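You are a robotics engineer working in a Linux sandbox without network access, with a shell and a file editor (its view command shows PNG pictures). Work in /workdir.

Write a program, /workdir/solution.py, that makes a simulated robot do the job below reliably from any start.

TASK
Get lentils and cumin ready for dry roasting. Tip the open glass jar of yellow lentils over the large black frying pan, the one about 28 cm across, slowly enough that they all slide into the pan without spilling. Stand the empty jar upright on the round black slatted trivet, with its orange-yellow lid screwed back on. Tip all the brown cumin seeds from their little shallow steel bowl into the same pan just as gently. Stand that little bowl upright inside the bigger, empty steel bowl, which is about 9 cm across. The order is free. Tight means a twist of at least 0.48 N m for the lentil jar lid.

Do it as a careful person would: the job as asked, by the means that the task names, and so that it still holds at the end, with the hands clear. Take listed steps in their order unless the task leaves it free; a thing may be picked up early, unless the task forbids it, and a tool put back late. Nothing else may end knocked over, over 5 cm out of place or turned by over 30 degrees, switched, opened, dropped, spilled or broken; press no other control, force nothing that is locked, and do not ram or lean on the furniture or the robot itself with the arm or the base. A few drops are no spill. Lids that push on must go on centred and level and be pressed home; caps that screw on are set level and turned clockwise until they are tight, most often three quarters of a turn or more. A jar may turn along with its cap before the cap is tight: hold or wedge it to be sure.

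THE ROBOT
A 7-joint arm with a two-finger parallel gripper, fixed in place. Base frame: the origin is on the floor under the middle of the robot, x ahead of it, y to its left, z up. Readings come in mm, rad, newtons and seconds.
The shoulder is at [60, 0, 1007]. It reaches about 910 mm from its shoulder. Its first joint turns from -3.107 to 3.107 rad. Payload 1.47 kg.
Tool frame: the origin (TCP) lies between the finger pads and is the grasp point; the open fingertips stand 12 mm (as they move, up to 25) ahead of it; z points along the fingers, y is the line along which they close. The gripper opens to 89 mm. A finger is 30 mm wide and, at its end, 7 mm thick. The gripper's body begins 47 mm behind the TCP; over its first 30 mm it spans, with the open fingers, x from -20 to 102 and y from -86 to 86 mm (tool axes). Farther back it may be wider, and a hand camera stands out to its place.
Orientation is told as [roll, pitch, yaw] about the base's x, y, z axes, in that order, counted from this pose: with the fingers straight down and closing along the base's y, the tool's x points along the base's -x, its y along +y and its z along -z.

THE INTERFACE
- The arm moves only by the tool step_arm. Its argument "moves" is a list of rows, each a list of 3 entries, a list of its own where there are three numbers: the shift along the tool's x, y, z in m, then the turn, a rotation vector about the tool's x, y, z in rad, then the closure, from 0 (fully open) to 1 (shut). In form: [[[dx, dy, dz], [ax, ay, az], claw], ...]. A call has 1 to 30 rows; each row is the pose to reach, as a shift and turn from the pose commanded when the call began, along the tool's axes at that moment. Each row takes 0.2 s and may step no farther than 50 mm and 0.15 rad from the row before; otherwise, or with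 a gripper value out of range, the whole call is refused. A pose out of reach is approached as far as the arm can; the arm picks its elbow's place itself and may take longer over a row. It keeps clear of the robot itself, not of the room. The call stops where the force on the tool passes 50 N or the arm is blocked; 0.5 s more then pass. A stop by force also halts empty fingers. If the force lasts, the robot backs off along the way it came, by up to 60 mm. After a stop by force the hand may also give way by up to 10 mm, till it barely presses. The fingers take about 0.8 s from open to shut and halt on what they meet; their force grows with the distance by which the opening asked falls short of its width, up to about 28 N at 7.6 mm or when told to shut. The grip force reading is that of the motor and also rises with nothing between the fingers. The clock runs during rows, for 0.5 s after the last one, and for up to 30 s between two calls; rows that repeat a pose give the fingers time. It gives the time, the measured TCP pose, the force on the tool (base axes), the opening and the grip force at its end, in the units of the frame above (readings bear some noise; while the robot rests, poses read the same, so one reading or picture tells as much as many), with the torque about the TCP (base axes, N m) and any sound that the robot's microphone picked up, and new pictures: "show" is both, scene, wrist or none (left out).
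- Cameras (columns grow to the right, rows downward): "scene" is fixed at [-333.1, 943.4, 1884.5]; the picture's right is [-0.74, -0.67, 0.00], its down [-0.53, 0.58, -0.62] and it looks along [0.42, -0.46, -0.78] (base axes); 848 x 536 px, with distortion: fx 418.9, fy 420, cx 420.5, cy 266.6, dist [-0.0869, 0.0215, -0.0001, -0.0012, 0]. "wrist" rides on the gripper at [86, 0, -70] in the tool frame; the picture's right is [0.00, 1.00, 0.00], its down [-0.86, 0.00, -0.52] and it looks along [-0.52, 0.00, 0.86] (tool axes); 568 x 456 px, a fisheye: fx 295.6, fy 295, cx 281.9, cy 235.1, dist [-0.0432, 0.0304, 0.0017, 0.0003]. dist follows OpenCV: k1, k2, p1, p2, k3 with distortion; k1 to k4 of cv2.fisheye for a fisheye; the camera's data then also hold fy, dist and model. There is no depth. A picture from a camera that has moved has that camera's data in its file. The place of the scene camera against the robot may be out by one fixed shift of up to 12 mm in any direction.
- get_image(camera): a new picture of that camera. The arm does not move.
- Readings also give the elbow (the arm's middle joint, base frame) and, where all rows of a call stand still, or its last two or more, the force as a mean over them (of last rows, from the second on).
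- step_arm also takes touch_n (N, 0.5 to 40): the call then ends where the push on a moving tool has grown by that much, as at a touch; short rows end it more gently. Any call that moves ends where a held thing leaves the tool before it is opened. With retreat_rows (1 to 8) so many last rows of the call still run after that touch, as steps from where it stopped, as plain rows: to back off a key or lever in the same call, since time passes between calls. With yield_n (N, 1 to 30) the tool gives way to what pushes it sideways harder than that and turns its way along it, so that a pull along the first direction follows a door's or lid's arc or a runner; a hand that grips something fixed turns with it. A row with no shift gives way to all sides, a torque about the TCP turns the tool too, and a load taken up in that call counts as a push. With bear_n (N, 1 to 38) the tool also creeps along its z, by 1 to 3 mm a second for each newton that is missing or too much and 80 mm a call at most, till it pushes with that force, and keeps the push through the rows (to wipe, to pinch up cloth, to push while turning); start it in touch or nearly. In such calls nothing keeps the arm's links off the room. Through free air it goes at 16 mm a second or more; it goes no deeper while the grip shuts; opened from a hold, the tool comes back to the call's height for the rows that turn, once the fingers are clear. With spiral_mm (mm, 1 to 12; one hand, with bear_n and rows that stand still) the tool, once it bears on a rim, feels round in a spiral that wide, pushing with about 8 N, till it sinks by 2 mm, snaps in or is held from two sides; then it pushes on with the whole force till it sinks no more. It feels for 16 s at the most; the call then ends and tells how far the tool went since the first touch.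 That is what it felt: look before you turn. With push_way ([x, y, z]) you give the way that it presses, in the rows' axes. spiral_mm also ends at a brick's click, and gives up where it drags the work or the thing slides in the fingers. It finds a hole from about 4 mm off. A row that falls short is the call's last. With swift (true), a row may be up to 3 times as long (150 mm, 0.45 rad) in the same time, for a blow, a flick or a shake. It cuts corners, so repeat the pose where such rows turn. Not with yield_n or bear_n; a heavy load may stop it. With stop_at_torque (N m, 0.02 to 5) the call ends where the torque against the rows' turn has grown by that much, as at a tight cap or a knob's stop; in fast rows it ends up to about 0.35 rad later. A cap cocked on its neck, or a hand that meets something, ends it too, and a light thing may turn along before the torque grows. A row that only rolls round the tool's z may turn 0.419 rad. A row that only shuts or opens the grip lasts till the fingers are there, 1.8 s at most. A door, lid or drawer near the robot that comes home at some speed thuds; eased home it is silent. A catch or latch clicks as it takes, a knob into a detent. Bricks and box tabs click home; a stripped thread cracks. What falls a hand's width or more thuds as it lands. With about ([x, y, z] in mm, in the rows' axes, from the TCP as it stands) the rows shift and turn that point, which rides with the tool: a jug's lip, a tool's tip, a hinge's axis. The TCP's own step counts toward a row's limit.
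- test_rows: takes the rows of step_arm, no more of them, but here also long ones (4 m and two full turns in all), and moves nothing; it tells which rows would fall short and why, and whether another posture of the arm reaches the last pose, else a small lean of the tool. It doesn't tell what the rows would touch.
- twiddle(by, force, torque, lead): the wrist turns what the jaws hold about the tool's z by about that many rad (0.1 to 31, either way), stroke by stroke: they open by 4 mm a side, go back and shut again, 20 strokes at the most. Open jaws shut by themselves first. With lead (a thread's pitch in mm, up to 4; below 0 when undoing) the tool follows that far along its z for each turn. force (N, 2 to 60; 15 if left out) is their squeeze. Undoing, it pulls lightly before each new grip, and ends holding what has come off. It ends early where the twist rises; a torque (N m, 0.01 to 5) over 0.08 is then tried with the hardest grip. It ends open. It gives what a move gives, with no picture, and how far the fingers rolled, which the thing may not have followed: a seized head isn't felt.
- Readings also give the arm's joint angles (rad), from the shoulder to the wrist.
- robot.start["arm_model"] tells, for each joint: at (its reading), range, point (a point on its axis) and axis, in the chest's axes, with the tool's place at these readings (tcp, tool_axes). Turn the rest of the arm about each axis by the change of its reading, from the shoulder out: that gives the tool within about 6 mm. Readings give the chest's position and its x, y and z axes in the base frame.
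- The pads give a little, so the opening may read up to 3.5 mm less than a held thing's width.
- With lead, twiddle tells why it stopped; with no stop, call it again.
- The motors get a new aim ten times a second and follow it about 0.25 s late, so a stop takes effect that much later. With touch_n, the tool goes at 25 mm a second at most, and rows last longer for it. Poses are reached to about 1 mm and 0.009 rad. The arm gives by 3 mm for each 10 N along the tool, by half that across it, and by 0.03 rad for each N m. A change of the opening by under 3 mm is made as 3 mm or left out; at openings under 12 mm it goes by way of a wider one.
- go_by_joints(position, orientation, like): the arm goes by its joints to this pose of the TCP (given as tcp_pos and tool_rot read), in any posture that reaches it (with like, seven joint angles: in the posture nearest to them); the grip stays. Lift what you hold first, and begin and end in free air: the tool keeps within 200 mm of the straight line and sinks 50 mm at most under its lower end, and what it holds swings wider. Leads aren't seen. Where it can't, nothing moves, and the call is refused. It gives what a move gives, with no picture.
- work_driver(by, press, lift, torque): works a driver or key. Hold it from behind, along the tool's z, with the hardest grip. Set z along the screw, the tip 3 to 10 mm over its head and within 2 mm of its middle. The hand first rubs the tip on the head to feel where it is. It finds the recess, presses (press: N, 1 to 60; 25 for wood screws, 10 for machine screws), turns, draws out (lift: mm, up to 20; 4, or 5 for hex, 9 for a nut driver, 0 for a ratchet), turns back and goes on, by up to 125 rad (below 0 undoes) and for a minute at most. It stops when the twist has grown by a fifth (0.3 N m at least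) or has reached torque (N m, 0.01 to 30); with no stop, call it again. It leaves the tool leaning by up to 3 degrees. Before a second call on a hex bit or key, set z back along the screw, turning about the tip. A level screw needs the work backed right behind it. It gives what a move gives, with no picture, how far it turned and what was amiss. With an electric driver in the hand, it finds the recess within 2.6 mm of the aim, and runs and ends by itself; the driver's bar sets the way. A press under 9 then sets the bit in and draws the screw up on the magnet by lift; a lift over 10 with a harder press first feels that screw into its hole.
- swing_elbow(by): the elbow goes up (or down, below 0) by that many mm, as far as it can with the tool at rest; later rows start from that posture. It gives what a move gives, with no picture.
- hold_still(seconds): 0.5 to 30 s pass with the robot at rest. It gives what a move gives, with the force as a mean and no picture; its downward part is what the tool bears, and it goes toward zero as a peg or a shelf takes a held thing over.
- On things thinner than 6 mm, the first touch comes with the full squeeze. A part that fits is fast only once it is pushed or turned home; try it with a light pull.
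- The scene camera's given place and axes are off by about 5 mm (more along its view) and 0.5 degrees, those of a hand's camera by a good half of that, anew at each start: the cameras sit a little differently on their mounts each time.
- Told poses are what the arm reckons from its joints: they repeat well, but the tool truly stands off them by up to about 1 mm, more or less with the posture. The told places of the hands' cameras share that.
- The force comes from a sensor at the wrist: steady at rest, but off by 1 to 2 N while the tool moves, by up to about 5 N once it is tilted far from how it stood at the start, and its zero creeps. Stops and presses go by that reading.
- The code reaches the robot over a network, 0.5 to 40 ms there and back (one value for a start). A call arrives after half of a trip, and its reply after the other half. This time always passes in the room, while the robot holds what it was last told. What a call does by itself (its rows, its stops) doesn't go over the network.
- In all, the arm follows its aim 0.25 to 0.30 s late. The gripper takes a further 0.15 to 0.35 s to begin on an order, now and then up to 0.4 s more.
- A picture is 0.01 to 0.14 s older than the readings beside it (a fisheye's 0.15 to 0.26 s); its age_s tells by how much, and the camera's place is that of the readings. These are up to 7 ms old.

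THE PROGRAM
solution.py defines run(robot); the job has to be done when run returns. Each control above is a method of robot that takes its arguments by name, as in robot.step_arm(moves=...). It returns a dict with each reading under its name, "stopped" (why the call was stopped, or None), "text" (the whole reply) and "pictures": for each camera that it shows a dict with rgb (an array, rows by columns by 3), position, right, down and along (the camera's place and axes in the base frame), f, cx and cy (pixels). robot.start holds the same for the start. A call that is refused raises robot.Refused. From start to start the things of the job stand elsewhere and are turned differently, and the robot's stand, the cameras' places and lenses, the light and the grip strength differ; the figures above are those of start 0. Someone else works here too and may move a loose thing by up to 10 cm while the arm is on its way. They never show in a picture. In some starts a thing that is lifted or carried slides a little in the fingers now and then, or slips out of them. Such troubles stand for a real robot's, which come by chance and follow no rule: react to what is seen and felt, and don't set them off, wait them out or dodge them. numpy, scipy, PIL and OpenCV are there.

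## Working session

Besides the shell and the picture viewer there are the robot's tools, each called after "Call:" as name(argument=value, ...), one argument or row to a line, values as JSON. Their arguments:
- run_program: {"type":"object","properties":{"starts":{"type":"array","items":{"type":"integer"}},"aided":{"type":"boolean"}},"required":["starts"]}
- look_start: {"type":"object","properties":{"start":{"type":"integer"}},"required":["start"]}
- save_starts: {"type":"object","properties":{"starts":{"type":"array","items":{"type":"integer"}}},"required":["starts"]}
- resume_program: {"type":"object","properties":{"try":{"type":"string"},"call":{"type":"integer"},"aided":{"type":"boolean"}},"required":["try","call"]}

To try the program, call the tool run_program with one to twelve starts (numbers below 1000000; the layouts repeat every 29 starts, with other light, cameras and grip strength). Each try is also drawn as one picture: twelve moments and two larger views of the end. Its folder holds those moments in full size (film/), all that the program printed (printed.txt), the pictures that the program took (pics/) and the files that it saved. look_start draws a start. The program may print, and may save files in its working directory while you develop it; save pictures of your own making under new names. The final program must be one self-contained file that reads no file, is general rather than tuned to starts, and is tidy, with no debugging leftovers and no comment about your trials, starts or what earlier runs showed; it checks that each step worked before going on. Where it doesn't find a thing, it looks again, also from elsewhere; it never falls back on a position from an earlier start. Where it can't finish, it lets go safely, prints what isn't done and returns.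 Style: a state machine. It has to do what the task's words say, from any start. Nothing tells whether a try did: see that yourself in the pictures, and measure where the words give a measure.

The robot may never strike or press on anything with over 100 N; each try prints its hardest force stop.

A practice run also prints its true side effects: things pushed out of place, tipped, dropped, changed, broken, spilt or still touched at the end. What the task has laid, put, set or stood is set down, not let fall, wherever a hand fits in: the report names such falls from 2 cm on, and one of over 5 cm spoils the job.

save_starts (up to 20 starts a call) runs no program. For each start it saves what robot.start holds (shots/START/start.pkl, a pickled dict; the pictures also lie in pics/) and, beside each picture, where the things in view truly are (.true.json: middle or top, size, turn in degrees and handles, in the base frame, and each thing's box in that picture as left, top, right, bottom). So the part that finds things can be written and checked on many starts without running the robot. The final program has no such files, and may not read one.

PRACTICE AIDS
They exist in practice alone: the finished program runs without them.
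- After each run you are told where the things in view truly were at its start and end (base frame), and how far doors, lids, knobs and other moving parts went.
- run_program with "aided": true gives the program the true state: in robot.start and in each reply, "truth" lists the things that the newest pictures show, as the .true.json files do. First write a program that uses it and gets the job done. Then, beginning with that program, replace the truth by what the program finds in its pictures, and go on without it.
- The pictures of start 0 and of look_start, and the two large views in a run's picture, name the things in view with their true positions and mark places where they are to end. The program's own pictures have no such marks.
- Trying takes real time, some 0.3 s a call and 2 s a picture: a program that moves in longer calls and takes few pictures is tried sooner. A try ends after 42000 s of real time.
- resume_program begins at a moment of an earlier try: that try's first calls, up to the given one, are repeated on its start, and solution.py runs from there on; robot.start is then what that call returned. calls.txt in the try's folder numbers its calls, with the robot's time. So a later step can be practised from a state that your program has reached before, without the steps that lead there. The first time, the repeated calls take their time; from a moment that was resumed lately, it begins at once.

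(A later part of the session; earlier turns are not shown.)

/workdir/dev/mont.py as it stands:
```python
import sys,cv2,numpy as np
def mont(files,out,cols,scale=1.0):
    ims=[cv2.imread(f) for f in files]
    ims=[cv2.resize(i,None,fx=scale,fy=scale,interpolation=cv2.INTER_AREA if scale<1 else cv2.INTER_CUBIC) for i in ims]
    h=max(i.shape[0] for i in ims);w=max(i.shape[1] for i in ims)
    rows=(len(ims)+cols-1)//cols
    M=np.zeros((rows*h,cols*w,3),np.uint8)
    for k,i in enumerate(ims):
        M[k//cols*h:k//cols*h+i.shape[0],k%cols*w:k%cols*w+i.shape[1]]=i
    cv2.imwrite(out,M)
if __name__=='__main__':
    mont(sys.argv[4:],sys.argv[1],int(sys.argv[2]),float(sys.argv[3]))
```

View /workdir/view/a.png

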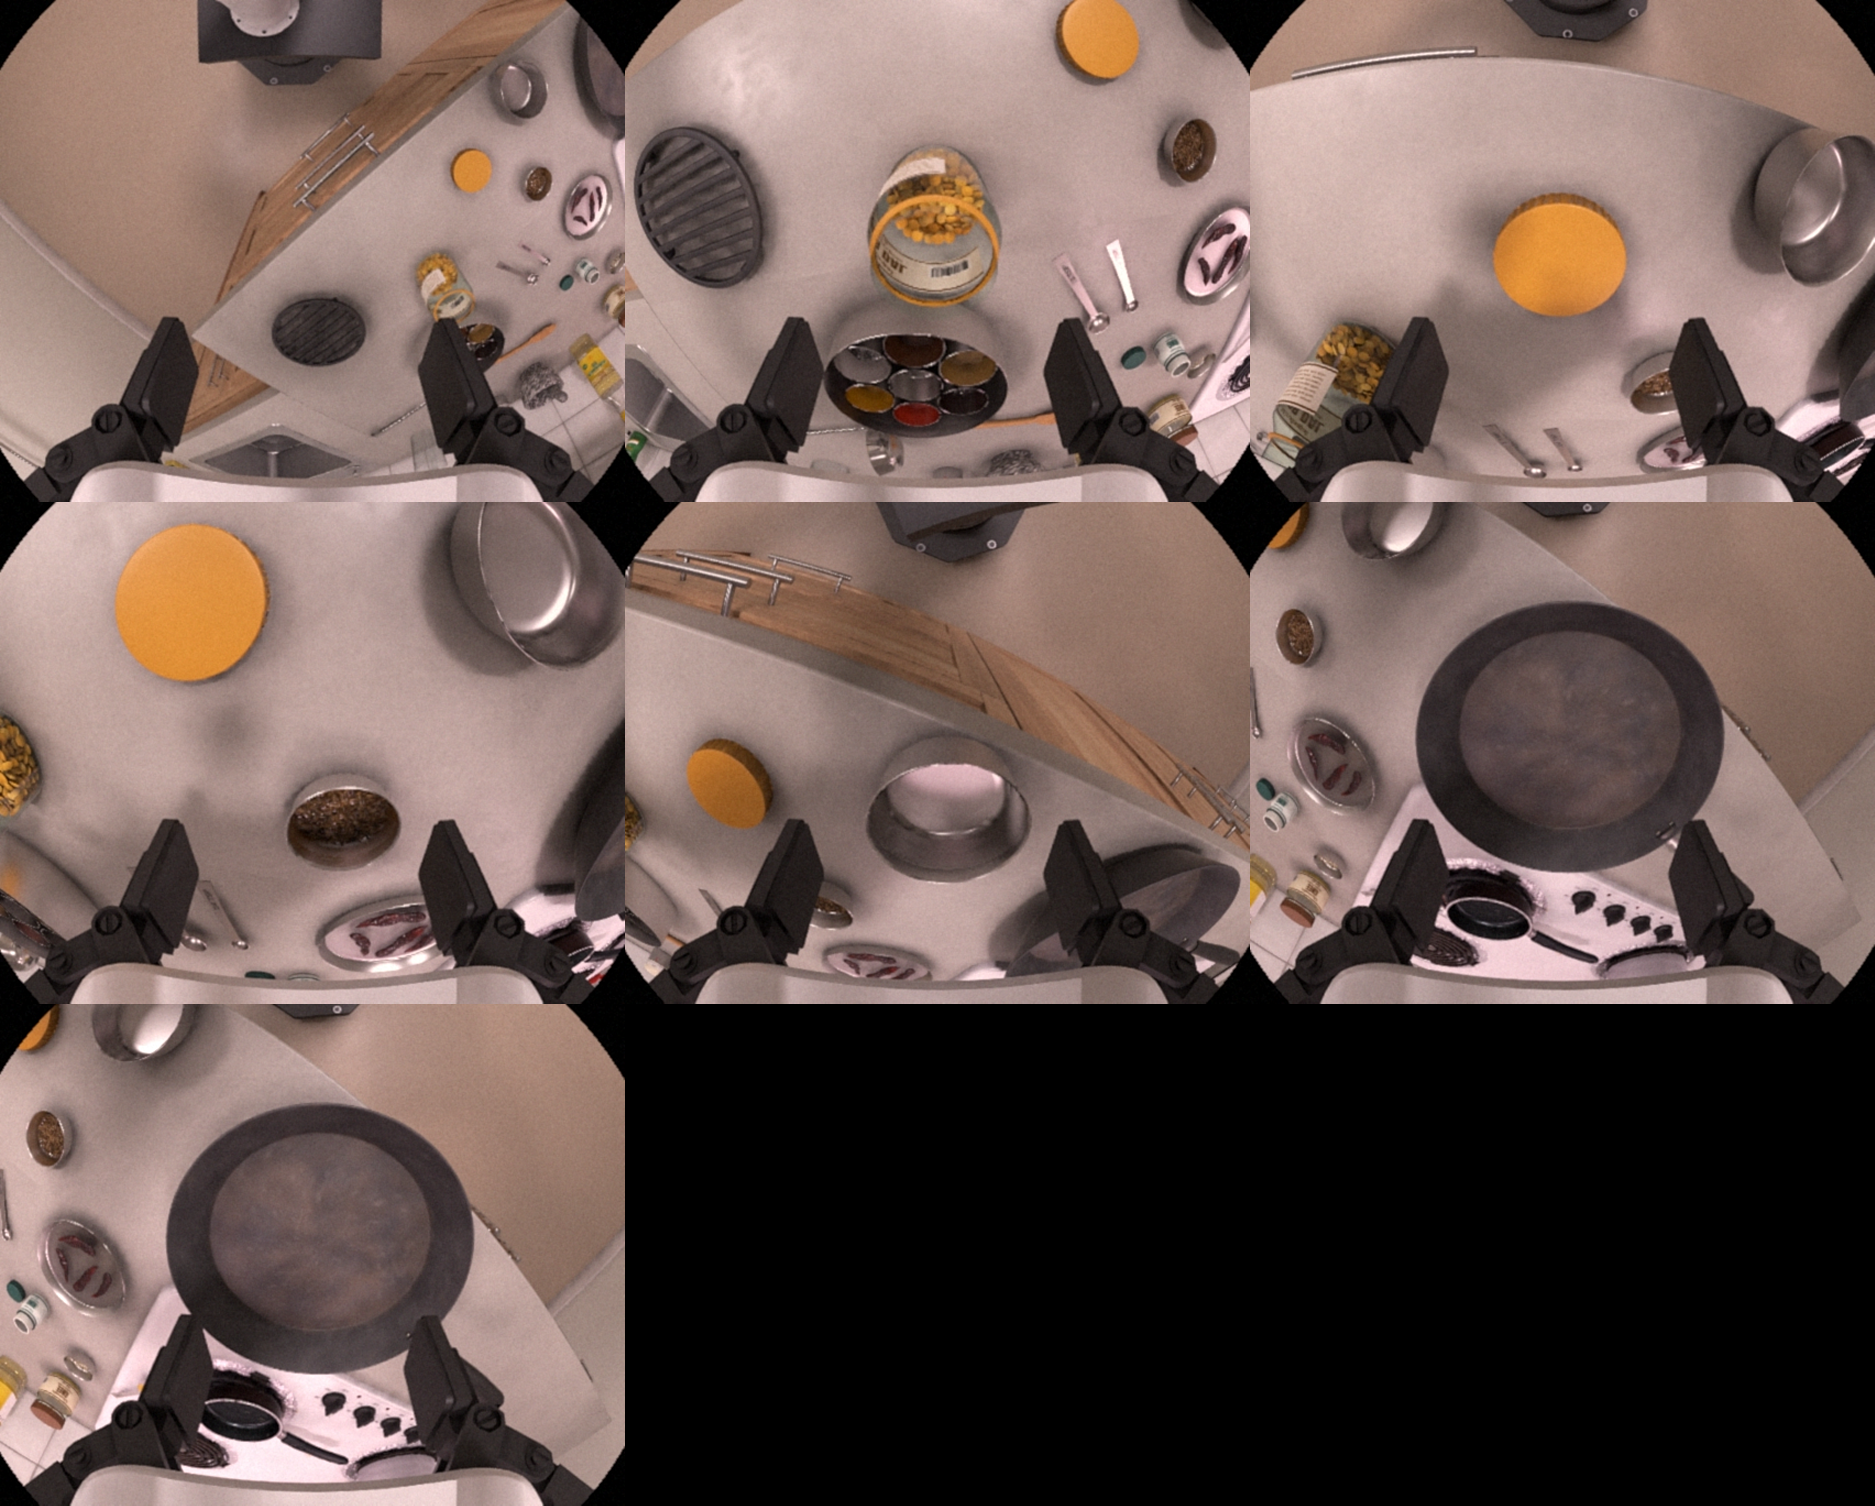

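```bash
cd /workdir; cat > dev/base.py <<'E'
import numpy as np, cv2, pickle
from scipy.spatial.transform import Rotation as Rot
np.set_printoptions(suppress=True,linewidth=200)
D=np.radians
R0=np.diag([-1.,1.,-1.])
UP=np.array([0,0,1.])
def rot(rpy): return Rot.from_euler('xyz',rpy).as_matrix()@R0
def rpy_of(R): return Rot.from_matrix(R@R0.T).as_euler('xyz')
def rv(v): return Rot.from_rotvec(v).as_matrix()
def lg(R): return Rot.from_matrix(R).as_rotvec()
def tool(az,lean=0.,roll=0.):
    return rv([0,0,az])@rv([0,-lean,0])@np.diag([1.,-1,-1])@rv([0,0,roll])
def azim(p): return np.arctan2(p[1],p[0]-60)
def hdir(a): return np.array([np.cos(a),np.sin(a),0])
class Kin:
    def __init__(s,start):
        m=start['arm_model']; s.at=np.array(m['at']); s.rng=np.array(m['range'])
        o=np.array(start['chest position']); C=np.array(start['chest axes']).T
        s.pt=np.array(m['point'])@C.T+o; s.ax=np.array(m['axis'])@C.T; s.ax/=np.linalg.norm(s.ax,axis=1)[:,None]
        s.tcp=C@m['tcp']+o; s.R=Rot.from_matrix(C@np.array(m['tool_axes']).T).as_matrix()
    def fk(s,q):
        R=np.eye(3);t=np.zeros(3);P=[];A=[]
        Rs=Rot.from_rotvec(s.ax*(np.array(q)-s.at)[:,None]).as_matrix()
        for i in range(7):
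            P.append(R@s.pt[i]+t);A.append(R@s.ax[i])
            t=t+R@(s.pt[i]-Rs[i]@s.pt[i]); R=R@Rs[i]
        return R@s.tcp+t,R@s.R,np.array(P),np.array(A)
    def ik(s,p,R,q0,pull=0.1):
        q=np.array(q0,float)
        for it in range(100):
            t,Rt,P,A=s.fk(q)
            e=np.r_[(p-t)/300,lg(R@Rt.T)]
            J=np.vstack([np.cross(A,t-P).T/300,A.T])
            Ji=J.T@np.linalg.inv(J@J.T+1e-3*np.eye(6))
            g=np.zeros(7); g[2]=-q[2]
            d=Ji@e+(pull if it<70 else 0)*(np.eye(7)-Ji@J)@g
            q=np.clip(q+d*min(1,0.3/np.abs(d).max()),s.rng[:,0],s.rng[:,1])
        return q,np.linalg.norm(e)
class Arm:
    def __init__(s,robot):
        s.r=robot; s.last=robot.start; s.sync(); s.claw=0.; s.log=[]
        s.k=Kin(robot.start) if 'arm_model' in robot.start else None
    def sync(s):
        s.p=np.array(s.last['tcp_pos'],float); s.R=rot(s.last['tool_rot'])
    def rows(s,poses,claw=None,**kw):
        if claw is not None: s.claw=claw
        for i in range(0,len(poses),30):
            ch=poses[i:i+30]
            mv=[[(s.R.T@(p-s.p)/1000).tolist(),lg(s.R.T@R).tolist(),s.claw] for p,R in ch]
            k=dict(kw)
            if i+30<len(poses): k.pop('show',None)
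            s.last=s.r.step_arm(moves=mv,**k)
            s.p,s.R=ch[-1]
            ex=[l for l in s.last['text'].split('\n') if l.split(':')[0] not in STD]
            if ex: print('   >>',[e[:300] for e in ex])
            if s.last['stopped'] or np.linalg.norm(s.p-s.last['tcp_pos'])>8:
                print('   resync',s.last['stopped'],(s.last['tcp_pos']-s.p).round(1)); s.sync(); break
        return s.last
    def line(s,p,R=None,mm=30,rad=0.1,hold=0):
        p=np.array(p,float); R=s.R if R is None else R
        w=lg(s.R.T@R)
        n=int(max(1,np.ceil(np.linalg.norm(p-s.p)/mm),np.ceil(np.linalg.norm(w)/rad)))
        return [(s.p+(p-s.p)*k/n,s.R@rv(w*k/n)) for k in range(1,n+1)]+[(p,R)]*hold
    def go(s,p,R=None,mm=30,rad=0.1,hold=0,**kw):
        return s.rows(s.line(p,R,mm,rad,hold),**kw)
    def grip(s,c,**kw): return s.rows([(s.p,s.R)],claw=c,**kw)
    def joints(s,p,R,like):
        s.last=s.r.go_by_joints(position=list(map(float,p)),orientation=rpy_of(R).tolist(),like=list(map(float,like)))
        s.p=np.array(p,float);s.R=R
    def rep(s,tag=''):
        l=s.last
        print(tag,'t',l['time_s'],s.p.round(1),'err',(np.array(l['tcp_pos'])-s.p).round(1),lg(rot(l['tool_rot'])@s.R.T).round(3),'F',l.get('mean force',l['contact_force']),'T',l['torque'],'gap',l['finger_gap'],l['grip_force'],'q',np.round(l['joint angles'],2).tolist())
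    def keep(s,tag):
        s.log.append((tag,s.last)); pickle.dump(s.log,open('log.pkl','wb'))
    def tr(s,*names):
        T=truth(s.last)
        for n in names:
            if n in T: print('     ',n,T[n]['centre'],'yaw',T[n]['yaw'],'tilt',T[n]['tilt'],{k:v for k,v in T[n].items() if k not in('name','centre','yaw','tilt','size','box')})
STD={'time_s','tcp_pos','tool_rot','contact_force','mean force','torque','finger_gap','grip_force','joint angles','elbow','chest position','chest axes','truth',"joints allow a turn about the tool's z of"}
def truth(r):
    return {x['name']:x for x in r['truth']}
E
cat > dev/e2.py <<'E'
def run(robot):
    T=truth(robot.start)
    a=Arm(robot)
    c=np.array(T['lentil jar']['centre']); az=azim(c)
    p=np.array([60,0,1200])+420*hdir(az)
    a.joints(p,tool(az),[az,0,0,1.4,0,1.7,0]); a.rep('home')
    lean=D(72); R=tool(az,lean)
    g=np.array([c[0],c[1],915+72.])
    a.go(g-hdir(az)*110+UP*150,R,hold=1); a.rep('pre')
    a.go(g-hdir(az)*110,R,hold=2,show='both'); a.rep('pre2'); a.keep('jarside')
    a.go(g-hdir(az)*55,R,hold=2,show='wrist'); a.rep('pre3'); a.keep('jarside')
    a.go(g,R,mm=10,hold=2,show='wrist'); a.rep('at'); a.keep('jarside')
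    a.grip(1.); a.rep('grip')
    a.go(g+UP*80,mm=10,hold=3,show='both'); a.rep('lift'); a.keep('held'); a.tr('lentil jar')
    pn=T['frying pan']; pc=np.array(pn['centre'])-88*hdir(D(pn['yaw'])); pc[2]=915
    paz=azim(pc)
    # jar in tool frame
    axis=R.T@UP; mouth=axis*(123-72)
    a.go(pc+UP*160+hdir(paz+np.pi/2)*-40,tool(paz,lean),hold=2,show='both'); a.rep('over'); a.keep('over')
    p0=a.p.copy()
    for r0,r1 in ((0,60),(60,80),(80,95),(95,110),(110,125),(125,140),(140,155)):
        ps=[]
        for r in np.arange(r0+1.5,r1+.1,1.5) if r0 else np.arange(5,61,5):
            Rr=tool(paz,lean+D(8)*min(1,r/100),-D(r))
            ps.append((p0-UP*30*min(1,r/90),Rr))
        a.rows(ps+ps[-1:]*3,show='both'); a.rep('roll %d tilt %.0f'%(r1,np.degrees(np.arccos((a.R@axis)[2])))); a.keep('pour'); a.tr('lentil jar')
E
cat dev/base.py dev/e2.py > solution.py
```

```text
(no output)
```

Call:
run_program(
  starts=[0],
  aided=true,
)

```text
start 0: the program ran to its end; ended at 45 s after 15 calls; force stops 0; side effects: lentil jar tipped; lentil jar is still touched; picture: runs/004_start0/film.png
truly, at the start (base frame, mm): lentil jar middle [518.0, 304.0, 976.0], turned 55.0 degrees; frying pan middle [8.0, 699.0, 958.0], turned 135.0 degrees; trivet middle [660.0, 101.0, 924.0], turned 138.0 degrees; cumin bowl middle [337.0, 468.0, 926.0], turned -135.0 degrees; steel serving bowl middle [191.0, 390.0, 935.0], turned 42.0 degrees; lentil jar lid middle [332.0, 332.0, 922.0], turned -45.0 degrees
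truly, at the end (base frame, mm): lentil jar middle [115.0, 641.0, 1053.0], turned 75.0 degrees; frying pan middle [8.0, 699.0, 958.0], turned 135.0 degrees; trivet middle [660.0, 101.0, 924.0], turned 138.0 degrees; cumin bowl middle [337.0, 468.0, 926.0], turned -135.0 degrees; steel serving bowl middle [191.0, 390.0, 935.0], turned 42.0 degrees; dried chilli middle [349.0, 663.0, 922.0], turned 35.0 degrees; dried chilli middle [359.0, 597.0, 922.0], turned -31.0 degrees; front right knob middle [73.0, 890.0, 932.0], turned to 0.0 degrees (shut 0.0, open 180.0); chilli plate middle [371.0, 633.0, 923.0], turned -45.0 degrees; dried chilli middle [370.0, 646.0, 923.0], turned -149.0 degrees; small frying pan middle [161.0, 930.0, 957.0], turned 141.0 degrees; front right coil middle [231.0, 889.0, 928.0], turned to -0.0 degrees (shut 0.0, open 100.0); dried chilli middle [402.0, 627.0, 922.0], turned 73.0 degrees; small drip bowl middle [233.0, 891.0, 908.0], turned -45.0 degrees; back right knob middle [27.0, 936.0, 932.0], turned to 0.0 degrees (shut 0.0, open 180.0); measuring tablespoon middle [399.0, 865.0, 927.0], turned 22.0 degrees
truly, parts that move: top right drawer unit pan drawer slides from 0 (shut) to 475 (open) mm: 0 at the start, 0 to 0 on the way, 0 at the end; front right knob turns from 0 (shut) to 180 (open) degrees: 0 at the start, 0 to 0 on the way, 0 at the end; front right coil turns from 0 (shut) to 100 (open) degrees: -0 at the start, -0 to -0 on the way, -0 at the end; back right knob turns from 0 (shut) to 180 (open) degrees: 0 at the start, 0 to 0 on the way, 0 at the end; back left knob turns from 0 (shut) to 180 (open) degrees: 0 at the start, 0 to 0 on the way, 0 at the end
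6.4 27.5 q [0.59, 0.17, -0.0, 2.62, -0.0, -0.91, 0.0]
lift t 17.1 [ 518.  304. 1067.] err [ 0.2 -0.4 -0.3] [0.001 0.    0.001] F [-0.95, -0.16, -4.71] T [0.13, -0.2, -0.04] gap 76.4 27.8 q [0.58, -0.08, 0.0, 2.6, -0.01, -0.63, 0.0]
      lentil jar [519.0, 304.0, 1056.0] yaw 55.0 tilt 0 {'foot_top_z': [995.0, 1118.0]}
over t 21.6 [ 110.2  636.1 1075. ] err [ 0.3  0.4 -0.4] [0.    0.    0.001] F [-1.11, 0.09, -4.66] T [0.14, -0.03, -0.11] gap 76.4 27.6 q [0.99, 0.18, 0.48, 2.27, -0.12, -0.54, -0.0]
roll 60 tilt 58 t 25.2 [ 110.2  636.1 1055. ] err [ 0.1 -0.  -0.3] [-0. -0.  0.] F [-0.86, -0.36, -4.74] T [0.15, 0.05, -0.14] gap 76.4 27.8 q [1.21, 0.26, 0.25, 2.29, -0.13, -0.74, -1.04]
      lentil jar [119.0, 638.0, 1049.0] yaw 117.0 tilt 58 {'foot_top_z': [972.0, 1126.0]}
roll 80 tilt 77 t 29.0 [ 110.2  636.1 1048.5] err [ 0.1  0.6 -0.3] [-0.003 -0.001  0.   ] F [-0.79, -0.08, -4.83] T [0.12, 0.07, -0.13] gap 76.4 28.2 q [1.28, 0.3, 0.18, 2.29, -0.13, -0.8, -1.37]
      lentil jar [120.0, 639.0, 1046.0] yaw 112.0 tilt 77 {'foot_top_z': [980.0, 1112.0]}
roll 95 tilt 91 t 32.2 [ 110.2  636.1 1045. ] err [-0.1  0.1  0. ] [-0.003  0.002  0.   ] F [-0.68, -0.32, -4.87] T [0.16, 0.07, -0.13] gap 76.4 27.7 q [1.32, 0.32, 0.13, 2.29, -0.14, -0.84, -1.62]
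      lentil jar [120.0, 640.0, 1045.0] yaw 107.0 tilt 91 {'foot_top_z': [990.0, 1101.0]}
roll 110 tilt 105 t 35.4 [ 110.2  636.1 1045. ] err [ 0.1  0.2 -0.7] [-0.001 -0.001  0.001] F [-0.63, -0.39, -4.75] T [0.12, 0.07, -0.09] gap 76.4 28.0 q [1.37, 0.32, 0.07, 2.29, -0.14, -0.86, -1.87]
      lentil jar [120.0, 640.0, 1047.0] yaw 100.0 tilt 106 {'foot_top_z': [978.0, 1116.0]}
roll 125 tilt 119 t 38.6 [ 110.2  636.1 1045. ] err [ 0.3  0.2 -0.6] [0. 0. 0.] F [-0.7, -0.27, -4.54] T [0.1, 0.05, -0.09] gap 76.4 28.0 q [1.47, 0.32, -0.04, 2.28, -0.17, -0.87, -2.08]
      lentil jar [119.0, 641.0, 1050.0] yaw 91.0 tilt 119 {'foot_top_z': [972.0, 1128.0]}
roll 140 tilt 132 t 41.8 [ 110.2  636.1 1045. ] err [-0.  -0.3 -0.1] [0.003 0.003 0.004] F [-1.0, -0.19, -4.2] T [0.15, 0.01, -0.16] gap 76.4 27.9 q [1.51, 0.32, -0.09, 2.28, -0.18, -0.87, -2.32]
      lentil jar [117.0, 641.0, 1052.0] yaw 83.0 tilt 132 {'foot_top_z': [971.0, 1134.0]}
roll 155 tilt 143 t 45.0 [ 110.2  636.1 1045. ] err [-0.   0.2 -0.4] [-0.004  0.004  0.001] F [-0.8, -0.26, -3.98] T [0.13, 0.01, -0.14] gap 76.4 27.8 q [1.56, 0.32, -0.14, 2.28, -0.19, -0.87, -2.56]
      lentil jar [115.0, 641.0, 1053.0] yaw 75.0 tilt 142 {'foot_top_z': [973.0, 1133.0]}
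```

```bash
cd /workdir; head -8 runs/004_start0/printed.txt; ls runs/004_start0/pics/*wrist.png | tr '\n' ' '; python3 dev/mont.py view/a.png 3 1.0 $(ls runs/004_start0/pics/*wrist.png | sed -n '2p;3p;4p;6p;9p;10p;11p;12p;13p')
```

```text
home t 3.5 [ 409.9  232.3 1200. ] err [0.4 0.2 0. ] [-0.003  0.001 -0.001] F [-0.3, 0.0, 0.0] T [0.0, -0.05, 0.01] gap 88.9 0.0 q [0.64, -0.09, -0.05, 1.47, -0.01, 1.77, 0.01]
pre t 6.9 [ 426.4  243.2 1137. ] err [-0.1 -0.4 -0.3] [0.001 0.    0.003] F [-1.0, -0.1, -0.8] T [0.08, -0.15, -0.09] gap 88.9 0.1 q [0.59, -0.69, -0.0, 2.85, 0.02, -0.28, -0.02]
pre2 t 8.8 [426.4 243.2 987. ] err [-0.3  0.1 -0.4] [0.001 0.    0.001] F [-1.04, 0.06, -0.7] T [0.07, -0.16, -0.1] gap 88.9 0.1 q [0.6, -0.1, -0.01, 3.0, -0.0, -1.01, 0.0]
pre3 t 10.2 [472.2 273.6 987. ] err [ 0.2  0.3 -0.1] [0.001 0.    0.001] F [-0.64, 0.21, -1.18] T [0.08, -0.19, -0.09] gap 88.9 0.1 q [0.59, 0.04, -0.01, 2.81, -0.0, -0.97, 0.0]
at t 12.4 [518. 304. 987.] err [-0.1 -0.4 -0.1] [0.001 0.    0.001] F [-0.79, 0.15, -0.83] T [0.05, -0.14, -0.1] gap 88.9 0.1 q [0.59, 0.17, -0.0, 2.62, -0.0, -0.91, 0.0]
grip t 14.3 [518. 304. 987.] err [-0.3 -0.4  0. ] [ 0.001 -0.001  0.001] F [-0.95, -0.1, -0.47] T [-0.01, -0.02, -0.1] gap 76.4 27.5 q [0.59, 0.17, -0.0, 2.62, -0.0, -0.91, 0.0]
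lift t 17.1 [ 518.  304. 1067.] err [ 0.2 -0.4 -0.3] [0.001 0.    0.001] F [-0.95, -0.16, -4.71] T [0.13, -0.2, -0.04] gap 76.4 27.8 q [0.58, -0.08, 0.0, 2.6, -0.01, -0.63, 0.0]
      lentil jar [519.0, 304.0, 1056.0] yaw 55.0 tilt 0 {'foot_top_z': [995.0, 1118.0]}
runs/004_start0/pics/000_wrist.png runs/004_start0/pics/004_wrist.png runs/004_start0/pics/005_wrist.png runs/004_start0/pics/006_wrist.png runs/004_start0/pics/009_wrist.png runs/004_start0/pics/010_wrist.png runs/004_start0/pics/011_wrist.png runs/004_start0/pics/012_wrist.png runs/004_start0/pics/013_wrist.png runs/004_start0/pics/014_wrist.png runs/004_start0/pics/015_wrist.png runs/004_start0/pics/016_wrist.png runs/004_start0/pics/017_wrist.png 
```

View /workdir/view/a.png

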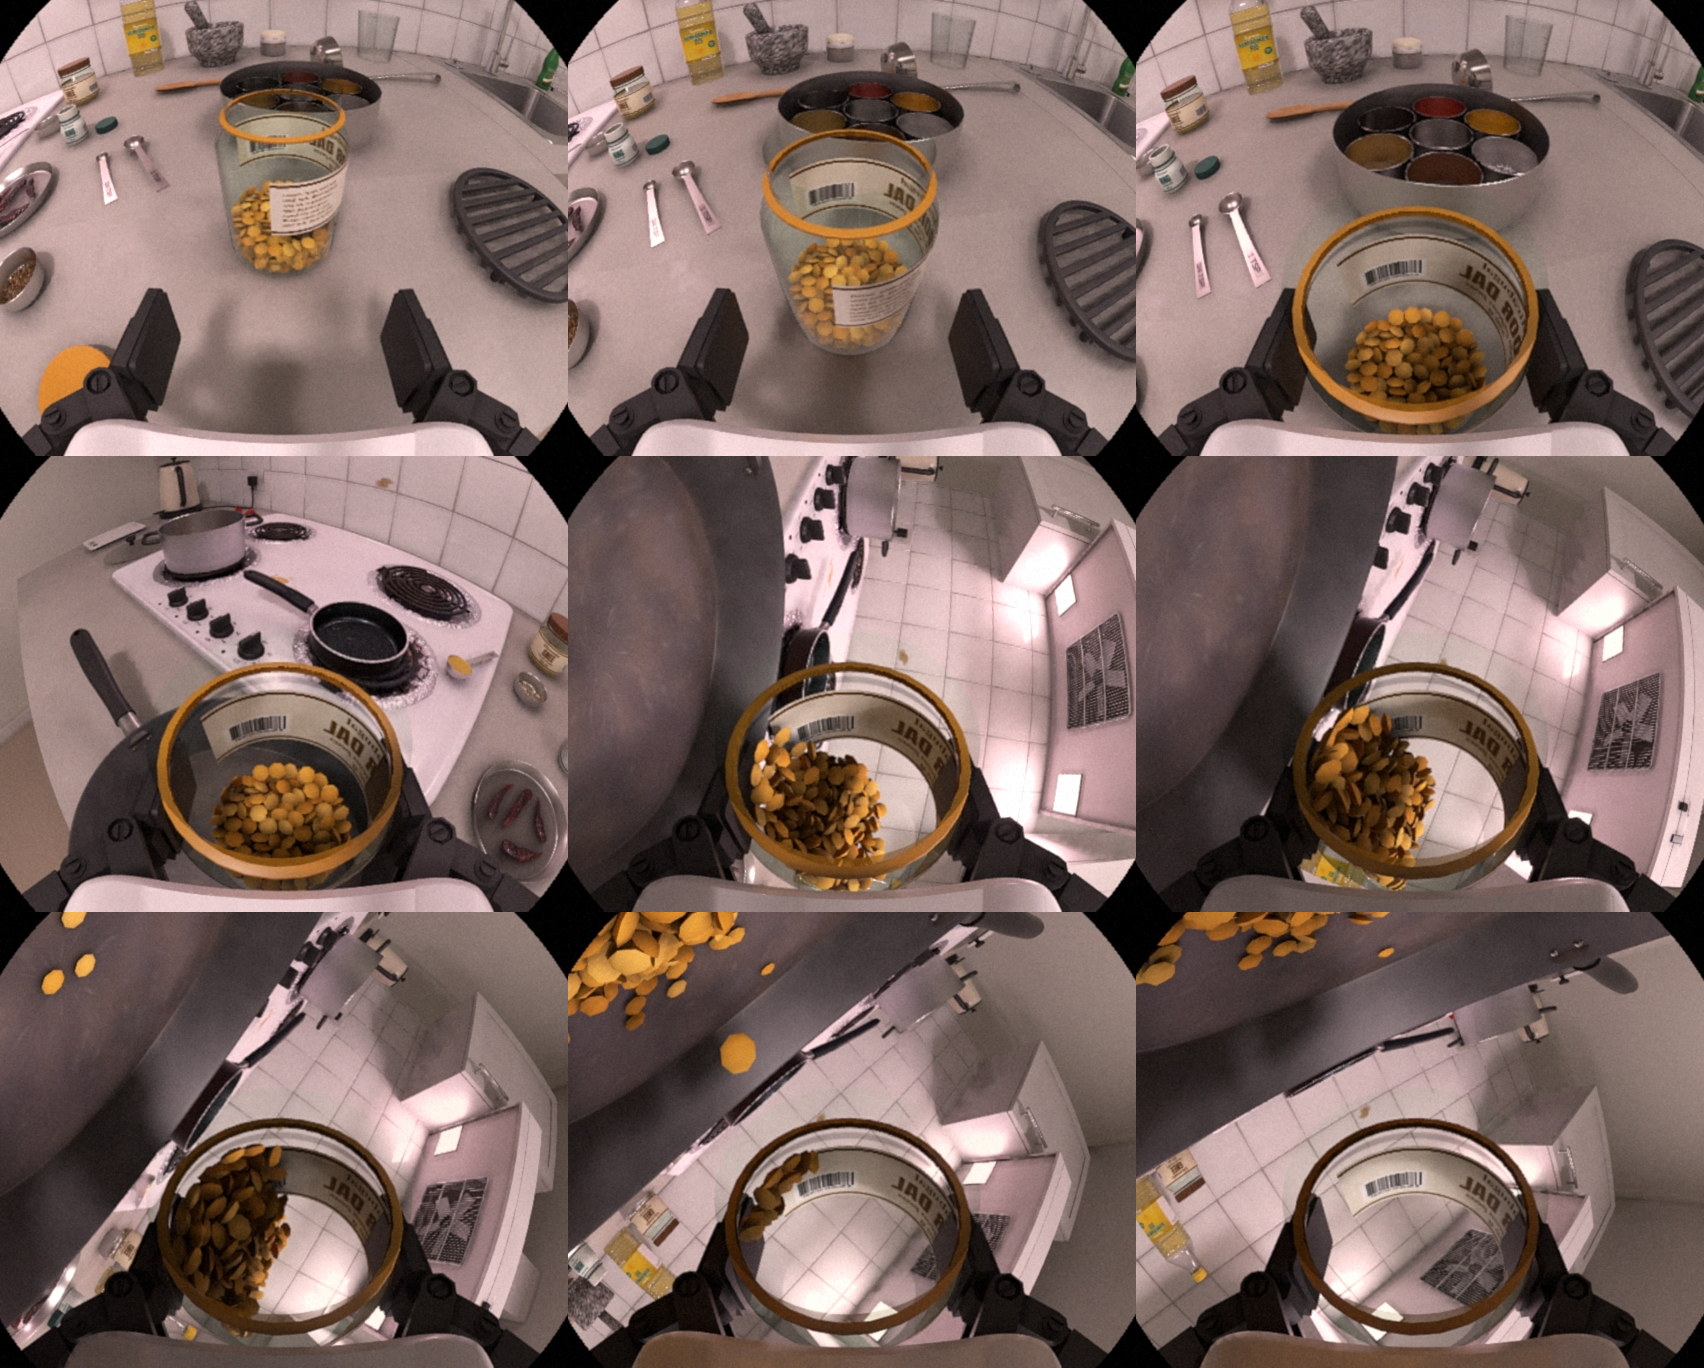

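```bash
cd /workdir; ls runs/004_start0/film; python3 - <<'E'
import cv2,glob,numpy as np
fs=sorted(glob.glob('runs/004_start0/pics/*scene.png'))
ims=[cv2.resize(cv2.imread(fs[i])[y:y+200,x:x+260],None,fx=2.4,fy=2.4,interpolation=cv2.INTER_CUBIC) for i,x,y in((1,300,80),(-2,300,220),(-1,300,220))]
cv2.imwrite('view/a.png',np.hstack(ims))
E
```

```text
00_0s.png
01_7s.png
02_9s.png
03_17s.png
04_22s.png
05_25s.png
06_29s.png
07_32s.png
08_35s.png
09_42s.png
10_45s.png
11_45s.png
```

View /workdir/view/a.png

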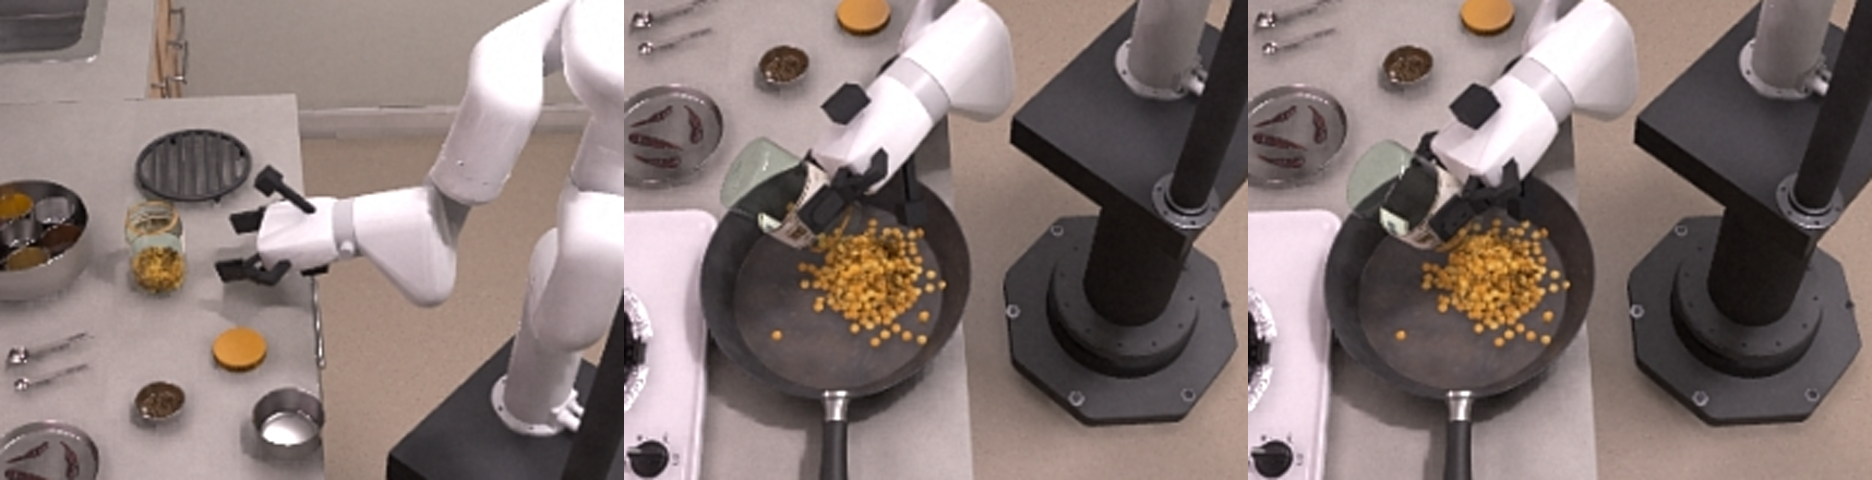

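```bash
cd /workdir; cat > dev/e3.py <<'E'
def run(robot):
    a=Arm(robot); a.claw=1.
    lean=D(72); paz=azim([70,637])
    p0=a.p.copy()
    a.rows([(p0+UP*min(50,155-r),tool(paz,lean+D(8)*min(1,r/100),-D(r))) for r in np.arange(150,-1,-7.5)]); a.rep('upright')
    c=np.array([450,240,915+72.]); az=azim(c); R=tool(az,lean)
    a.go(c+UP*80,R); a.go(c+UP*8,hold=3); a.rep('above')
    a.go(c-UP*6,mm=2,touch_n=3); a.rep('down'); a.tr('lentil jar')
    a.grip(0.); a.rep('open')
    a.go(a.p-a.R[:,2]*70); a.go(a.p+UP*100)
    l=np.array([332,332,915.]); laz=azim(l)
    a.go(l+UP*200,tool(laz),hold=1); a.rep('over lid')
    a.go(l+UP*80,hold=2,show='wrist'); a.keep('lid'); a.tr('lentil jar','lentil jar lid')
    a.go(l+UP*20.5,mm=10,hold=2,show='wrist'); a.keep('lid')
    a.grip(1.); a.rep('lid grip')
    a.go(l+UP*190,hold=2,show='wrist'); a.rep('lid up'); a.keep('lidheld');a.tr('lentil jar','lentil jar lid')
    j=np.array(truth(a.last)['lentil jar']['centre']) if 'lentil jar' in truth(a.last) else c
    a.go([j[0],j[1],915+190],tool(az,0,-D(120)),hold=2,show='wrist'); a.rep('over jar'); a.keep('lidheld');a.tr('lentil jar','lentil jar lid')
    a.go([j[0],j[1],915+152],hold=3,show='wrist'); a.rep('over jar'); a.keep('lidheld');a.tr('lentil jar','lentil jar lid')
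    a.go([j[0],j[1],915+122],mm=2,touch_n=4,show='wrist'); a.rep('touch'); a.keep('lidheld');a.tr('lentil jar','lentil jar lid')
    a.rows([(a.p,a.R)]*6,bear_n=10); a.rep('bear'); a.sync(); a.tr('lentil jar','lentil jar lid')
    for k in range(8):
        a.go(a.p,a.R@rv([0,0,D(30)]),rad=0.06,hold=2,bear_n=12,stop_at_torque=0.7,show='wrist'); a.rep('turn %d'%k); a.sync(); a.tr('lentil jar','lentil jar lid')
        if a.last['stopped']: break
E
cat dev/base.py dev/e3.py > solution.py
```

```text
(no output)
```

Call:
resume_program(
  try="runs/004_start0",
  call=15,
  aided=true,
)

```text
start 0: the program ran to its end; ended at 105 s after 24 calls; force stops 0; side effects: lentil jar/cap is still touched; picture: runs/005_start0/film.png
truly, at the start (base frame, mm): lentil jar middle [518.0, 304.0, 976.0], turned 55.0 degrees; frying pan middle [8.0, 699.0, 958.0], turned 135.0 degrees; trivet middle [660.0, 101.0, 924.0], turned 138.0 degrees; cumin bowl middle [337.0, 468.0, 926.0], turned -135.0 degrees; steel serving bowl middle [191.0, 390.0, 935.0], turned 42.0 degrees; lentil jar lid middle [332.0, 332.0, 922.0], turned -45.0 degrees
truly, at the end (base frame, mm): lentil jar middle [453.0, 240.0, 977.0], turned 32.0 degrees; frying pan middle [8.0, 699.0, 958.0], turned 135.0 degrees; trivet middle [660.0, 101.0, 924.0], turned 138.0 degrees; cumin bowl middle [337.0, 468.0, 926.0], turned -135.0 degrees; steel serving bowl middle [191.0, 390.0, 935.0], turned 42.0 degrees; lentil jar lid middle [453.0, 240.0, 1035.0], turned 175.0 degrees; garam masala cup middle [649.0, 366.0, 937.0], turned -45.0 degrees; top right drawer unit pan drawer middle [552.0, 298.0, 778.0], slid to 0.0 (shut 0.0, open 475.0); salt cup middle [706.0, 336.0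, 937.0], turned -45.0 degrees; ground coriander cup middle [647.0, 430.0, 937.0], turned -45.0 degrees; measuring teaspoon middle [524.0, 494.0, 917.0], turned -107.0 degrees; quarter teaspoon middle [482.0, 523.0, 916.0], turned -113.0 degrees; spare spice cup middle [703.0, 400.0, 937.0], turned -45.0 degrees; round spice box middle [703.0, 400.0, 943.0], turned -45.0 degrees; turmeric cup middle [760.0, 370.0, 937.0], turned -45.0 degrees; peppercorns cup middle [701.0, 464.0, 937.0], turned -45.0 degrees
truly, parts that move: top right drawer unit pan drawer slides from 0 (shut) to 475 (open) mm: 0 at the start, 0 to 0 on the way, 0 at the end; front right knob turns from 0 (shut) to 180 (open) degrees: 0 at the start, 0 to 0 on the way, 0 at the end; front right coil turns from 0 (shut) to 100 (open) degrees: -0 at the start, -0 to -0 on the way, -0 at the end; back right knob turns from 0 (shut) to 180 (open) degrees: 0 at the start, 0 to 0 on the way, 0 at the end
.002 -0.001  0.001] F [-2.55, -0.31, 11.51] T [0.07, 0.23, 0.08] gap 68.4 27.8 q [0.29, -0.08, 0.25, 1.89, 0.02, 1.32, -1.07]
      lentil jar [450.0, 242.0, 976.0] yaw 44.0 tilt 0 {'foot_top_z': [915.0, 1038.0]}
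      lentil jar lid [450.0, 242.0, 1036.0] yaw -4.0 tilt 0 {'foot_top_z': [1029.0, 1044.0]}
turn 2 t 91.6 [ 449.7  241.4 1049.9] err [-0.3  0.5 -0.4] [ 0.004 -0.002  0.002] F [-4.17, -0.27, 11.59] T [0.1, 0.04, 0.08] gap 68.4 27.7 q [0.28, -0.08, 0.26, 1.89, 0.02, 1.32, -0.55]
      lentil jar [450.0, 243.0, 977.0] yaw 43.0 tilt 0 {'foot_top_z': [915.0, 1038.0]}
      lentil jar lid [450.0, 243.0, 1036.0] yaw -34.0 tilt 0 {'foot_top_z': [1029.0, 1044.0]}
turn 3 t 94.4 [ 449.4  241.9 1049.5] err [ 0.9 -0.4 -0.5] [-0.002 -0.007 -0.007] F [0.09, 0.08, 11.89] T [-0.02, 0.1, 0.08] gap 68.4 27.7 q [0.26, -0.09, 0.28, 1.9, 0.02, 1.31, -0.02]
      lentil jar [451.0, 242.0, 976.0] yaw 39.0 tilt 0 {'foot_top_z': [915.0, 1038.0]}
      lentil jar lid [451.0, 242.0, 1036.0] yaw -65.0 tilt 0 {'foot_top_z': [1028.0, 1043.0]}
turn 4 t 97.2 [ 450.3  241.5 1049. ] err [ 1.2 -0.4  0. ] [-0.    -0.003  0.001] F [1.5, 1.24, 12.44] T [-0.09, -0.09, 0.05] gap 68.4 27.7 q [0.24, -0.09, 0.3, 1.9, 0.02, 1.31, 0.5]
      lentil jar [453.0, 241.0, 977.0] yaw 35.0 tilt 0 {'foot_top_z': [915.0, 1038.0]}
      lentil jar lid [453.0, 241.0, 1036.0] yaw -95.0 tilt 0 {'foot_top_z': [1028.0, 1043.0]}
turn 5 t 99.9 [ 451.5  241.1 1049. ] err [-0.2  0.  -0.4] [-0.001  0.001  0.003] F [2.2, 0.18, 12.09] T [-0.08, -0.05, 0.04] gap 68.4 27.2 q [0.22, -0.09, 0.32, 1.9, 0.02, 1.31, 1.02]
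      lentil jar [453.0, 241.0, 977.0] yaw 35.0 tilt 1 {'foot_top_z': [915.0, 1039.0]}
      lentil jar lid [452.0, 241.0, 1035.0] yaw -125.0 tilt 1 {'foot_top_z': [1027.0, 1043.0]}
turn 6 t 102.7 [ 451.3  241.1 1048.6] err [ 0.4 -0.4 -0.6] [-0.001  0.001 -0.002] F [2.72, 0.62, 11.08] T [0.02, -0.08, 0.05] gap 68.4 28.3 q [0.2, -0.08, 0.34, 1.9, 0.02, 1.31, 1.55]
      lentil jar [453.0, 241.0, 977.0] yaw 34.0 tilt 1 {'foot_top_z': [915.0, 1039.0]}
      lentil jar lid [453.0, 240.0, 1035.0] yaw -155.0 tilt 1 {'foot_top_z': [1027.0, 1043.0]}
turn 7 t 105.4 [ 451.7  240.7 1048. ] err [ 0.5 -0.4 -0.3] [ 0.001 -0.001 -0.001] F [2.73, 0.45, 12.18] T [-0.05, -0.08, 0.02] gap 68.4 27.8 q [0.18, -0.08, 0.35, 1.9, 0.02, 1.31, 2.07]
      lentil jar [453.0, 240.0, 977.0] yaw 32.0 tilt 0 {'foot_top_z': [915.0, 1039.0]}
      lentil jar lid [453.0, 240.0, 1035.0] yaw 175.0 tilt 1 {'foot_top_z': [1027.0, 1043.0]}
```

```bash
cd /workdir; head -32 runs/005_start0/printed.txt | cut -c1-260; cat runs/005_start0/calls.txt | tr '\n' ';'; python3 dev/mont.py view/a.png 3 1.0 $(ls runs/005_start0/pics/*wrist.png | tail -14 | sed -n '1p;2p;4p;5p;6p;14p')
```

```text
upright t 49.7 [ 110.3  636.2 1094.5] err [-0.6  0.3  0.6] [ 0.005 -0.004 -0.001] F [-0.7, 0.1, -3.9] T [0.13, -0.02, -0.11] gap 76.4 27.5 q [1.07, 0.13, 0.38, 2.25, -0.18, -0.5, 0.07]
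above t 55.6 [450. 240. 995.] err [-1.3 -0.5 -0.2] [ 0.003 -0.004 -0.007] F [-0.91, -0.25, -3.94] T [0.06, -0.17, -0.08] gap 76.4 27.4 q [0.7, -0.09, -0.13, 2.94, 0.03, -0.97, -0.02]
   >> ["stopped in row 7: the force on the tool changed by as much as was asked; the commanded pose now lies on the row's line, as far along as the tool got"]
   resync stopped in row 7: the force on the tool changed by as much as was asked; the commanded pose now lies on the row's line, as far along as the tool got [-0.9 -0.3  5.9]
down t 57.5 [449.1 239.7 986.9] err [0. 0. 0.] [0. 0. 0.] F [-0.5, 0.4, -2.5] T [0.06, -0.16, -0.09] gap 76.4 27.5 q [0.7, -0.05, -0.13, 2.94, 0.02, -1.0, -0.01]
      lentil jar [449.0, 240.0, 977.0] yaw 52.0 tilt 0 {'foot_top_z': [915.0, 1038.0]}
open t 58.6 [449.1 239.7 986.9] err [ 0.  -0.1  0.1] [ 0.001 -0.002 -0.002] F [-0.96, -0.19, -0.98] T [0.07, -0.16, -0.05] gap 88.9 0.1 q [0.7, -0.05, -0.13, 2.94, 0.02, -1.01, -0.01]
over lid t 64.6 [ 332.  332. 1115.] err [ 0.3 -1.2  0.5] [ 0.002  0.002 -0.001] F [0.0, -0.2, 0.1] T [0.04, 0.01, 0.0] gap 88.9 0.0 q [0.33, -0.18, 0.49, 1.78, 0.09, 1.52, -0.08]
      lentil jar [449.0, 240.0, 976.0] yaw 52.0 tilt 0 {'foot_top_z': [915.0, 1038.0]}
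      lentil jar lid [332.0, 332.0, 922.0] yaw -45.0 tilt 0 {'foot_top_z': [915.0, 930.0]}
lid grip t 70.5 [332.  332.  935.5] err [-0.4 -0.6  0.7] [0.004 0.002 0.002] F [-0.1, -0.12, 0.41] T [-0.01, -0.02, 0.02] gap 68.4 27.4 q [0.35, -0.12, 0.52, 2.25, 0.08, 1.0, -0.06]
lid up t 72.6 [ 332.  332. 1105.] err [ 0.1 -1.1  0.4] [0.004 0.002 0.002] F [-0.15, -0.24, 0.29] T [-0.04, -0.02, 0.0] gap 68.4 28.4 q [0.34, -0.19, 0.48, 1.82, 0.09, 1.49, -0.08]
      lentil jar [449.0, 240.0, 976.0] yaw 52.0 tilt 0 {'foot_top_z': [915.0, 1038.0]}
      lentil jar lid [333.0, 332.0, 1092.0] yaw -45.0 tilt 0 {'foot_top_z': [1084.0, 1099.0]}
over jar t 77.2 [ 449.  240. 1105.] err [ 0.2 -0.8 -0.2] [ 0.001  0.002 -0.   ] F [-0.32, -0.16, -0.3] T [0.02, -0.06, -0.01] gap 68.4 27.4 q [0.33, -0.07, 0.21, 1.72, 0.02, 1.49, -2.11]
      lentil jar [449.0, 240.0, 976.0] yaw 52.0 tilt 0 {'foot_top_z': [915.0, 1038.0]}
      lentil jar lid [448.0, 240.0, 1091.0] yaw 56.0 tilt 0 {'foot_top_z': [1084.0, 1099.0]}
over jar t 78.7 [ 449.  240. 1067.] err [ 0.4 -0.6  0.1] [ 0.002 -0.001 -0.   ] F [-0.14, -0.1, -0.14] T [0.02, 0.01, -0.01] gap 68.4 27.6 q [0.33, -0.08, 0.21, 1.84, 0.02, 1.38, -2.11]
      lentil jar [449.0, 240.0, 976.0] yaw 52.0 tilt 0 {'foot_top_z': [915.0, 1038.0]}
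      lentil jar lid [448.0, 240.0, 1054.0] yaw 56.0 tilt 0 {'foot_top_z': [1046.0, 1061.0]}
   >> ["stopped in row 12: the force on the tool changed by as much as was asked; the commanded pose now lies on the row's line, as far along as the tool got"]
   resync stopped in row 12: the force on the tool changed by as much as was asked; the commanded pose now lies on the row's line, as far along as the tool got [ 0.5 -0.5 13.7]
touch t 81.6 [ 449.5  239.5 1050.7] err [0. 0. 0.] [0. 0. 0.] F [-0.3, -0.3, 0.8] T [-0.07, 0.04, 0.01] gap 68.4 28.0 q [0.33, -0.08, 0.22, 1.88, 0.02, 1.33, -2.11]
      lentil jar [449.0, 240.0, 977.0] yaw 52.0 tilt 0 {'foot_top_z': [915.0, 1038.0]}
      lentil jar lid [449.0, 240.0, 1037.0] yaw 56.0 tilt 0 {'foot_top_z': [1029.0, 1045.0]}
bear t 83.4 [ 449.5  239.5 1050.7] err [ 0.   0.2 -0.2] [ 0.003 -0.006  0.   ] F [-2.29, -1.62, 8.72] T [-0.04, 0.12, 0.02] gap 68.4 28.0 q [0.33, -0.08, 0.22, 1.89, 0.02, 1.33, -2.11]
      lentil jar [449.0, 240.0, 977.0] yaw 52.0 tilt 0 {'foot_top_z': [915.0, 1038.0]}
      lentil jar lid [449.0, 240.0, 1037.0] yaw 56.0 tilt 0 {'foot_top_z': [1029.0, 1045.0]}
turn 0 t 86.1 [ 449.5  239.7 1050.5] err [ 0.   0.7 -0.4] [-0.002  0.001  0.009] F [-3.08, -1.95, 11.57] T [-0.05, 0.25, 0.03] gap 68.4 27.9 q [0.31, -0.08, 0.23, 1.89, 0.02, 1.33, -1.59]
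      lentil jar [449.0, 241.0, 977.0] yaw 50.0 tilt 0 {'foot_top_z': [915.0, 1038.0]}
      lentil jar lid [449.0, 241.0, 1037.0] yaw 26.0 tilt 0 {'foot_top_z': [1029.0, 1044.0]}
turn 1 t 88.9 [ 449.5  240.4 1050.1] err [ 0.2  1.  -0.2] [ 0.002 -0.001  0.001] F [-2.55, -0.31, 11.51] T [0.07, 0.23, 0.08] gap 68.4 27.8 q [0.29, -0.08, 0.25, 1.89, 0.02, 1.32, -1.07]
1 3.5 s go_by_joints;2 6.9 s step_arm;3 8.8 s step_arm;4 10.2 s step_arm;5 12.4 s step_arm;6 14.3 s step_arm;7 17.1 s step_arm;8 21.6 s step_arm;9 25.2 s step_arm;10 29.0 s step_arm;11 32.2 s step_arm;12 35.4 s step_arm;13 38.6 s step_arm;14 41.8 s step_arm;15 45.0 s step_arm;16 49.7 s step_arm;17 53.9 s step_arm;18 55.6 s step_arm;19 57.5 s step_arm;20 58.6 s step_arm;21 59.9 s step_arm;22 61.3 s step_arm;23 64.6 s step_arm;24 66.4 s step_arm;25 68.5 s step_arm;26 70.5 s step_arm;27 72.6 s step_arm;28 77.2 s step_arm;29 78.7 s step_arm;30 81.6 s step_arm;31 83.4 s step_arm;32 86.1 s step_arm;33 88.9 s step_arm;34 91.6 s step_arm;35 94.4 s step_arm;36 97.2 s step_arm;37 99.9 s step_arm;38 102.7 s step_arm;39 105.4 s step_arm;
```

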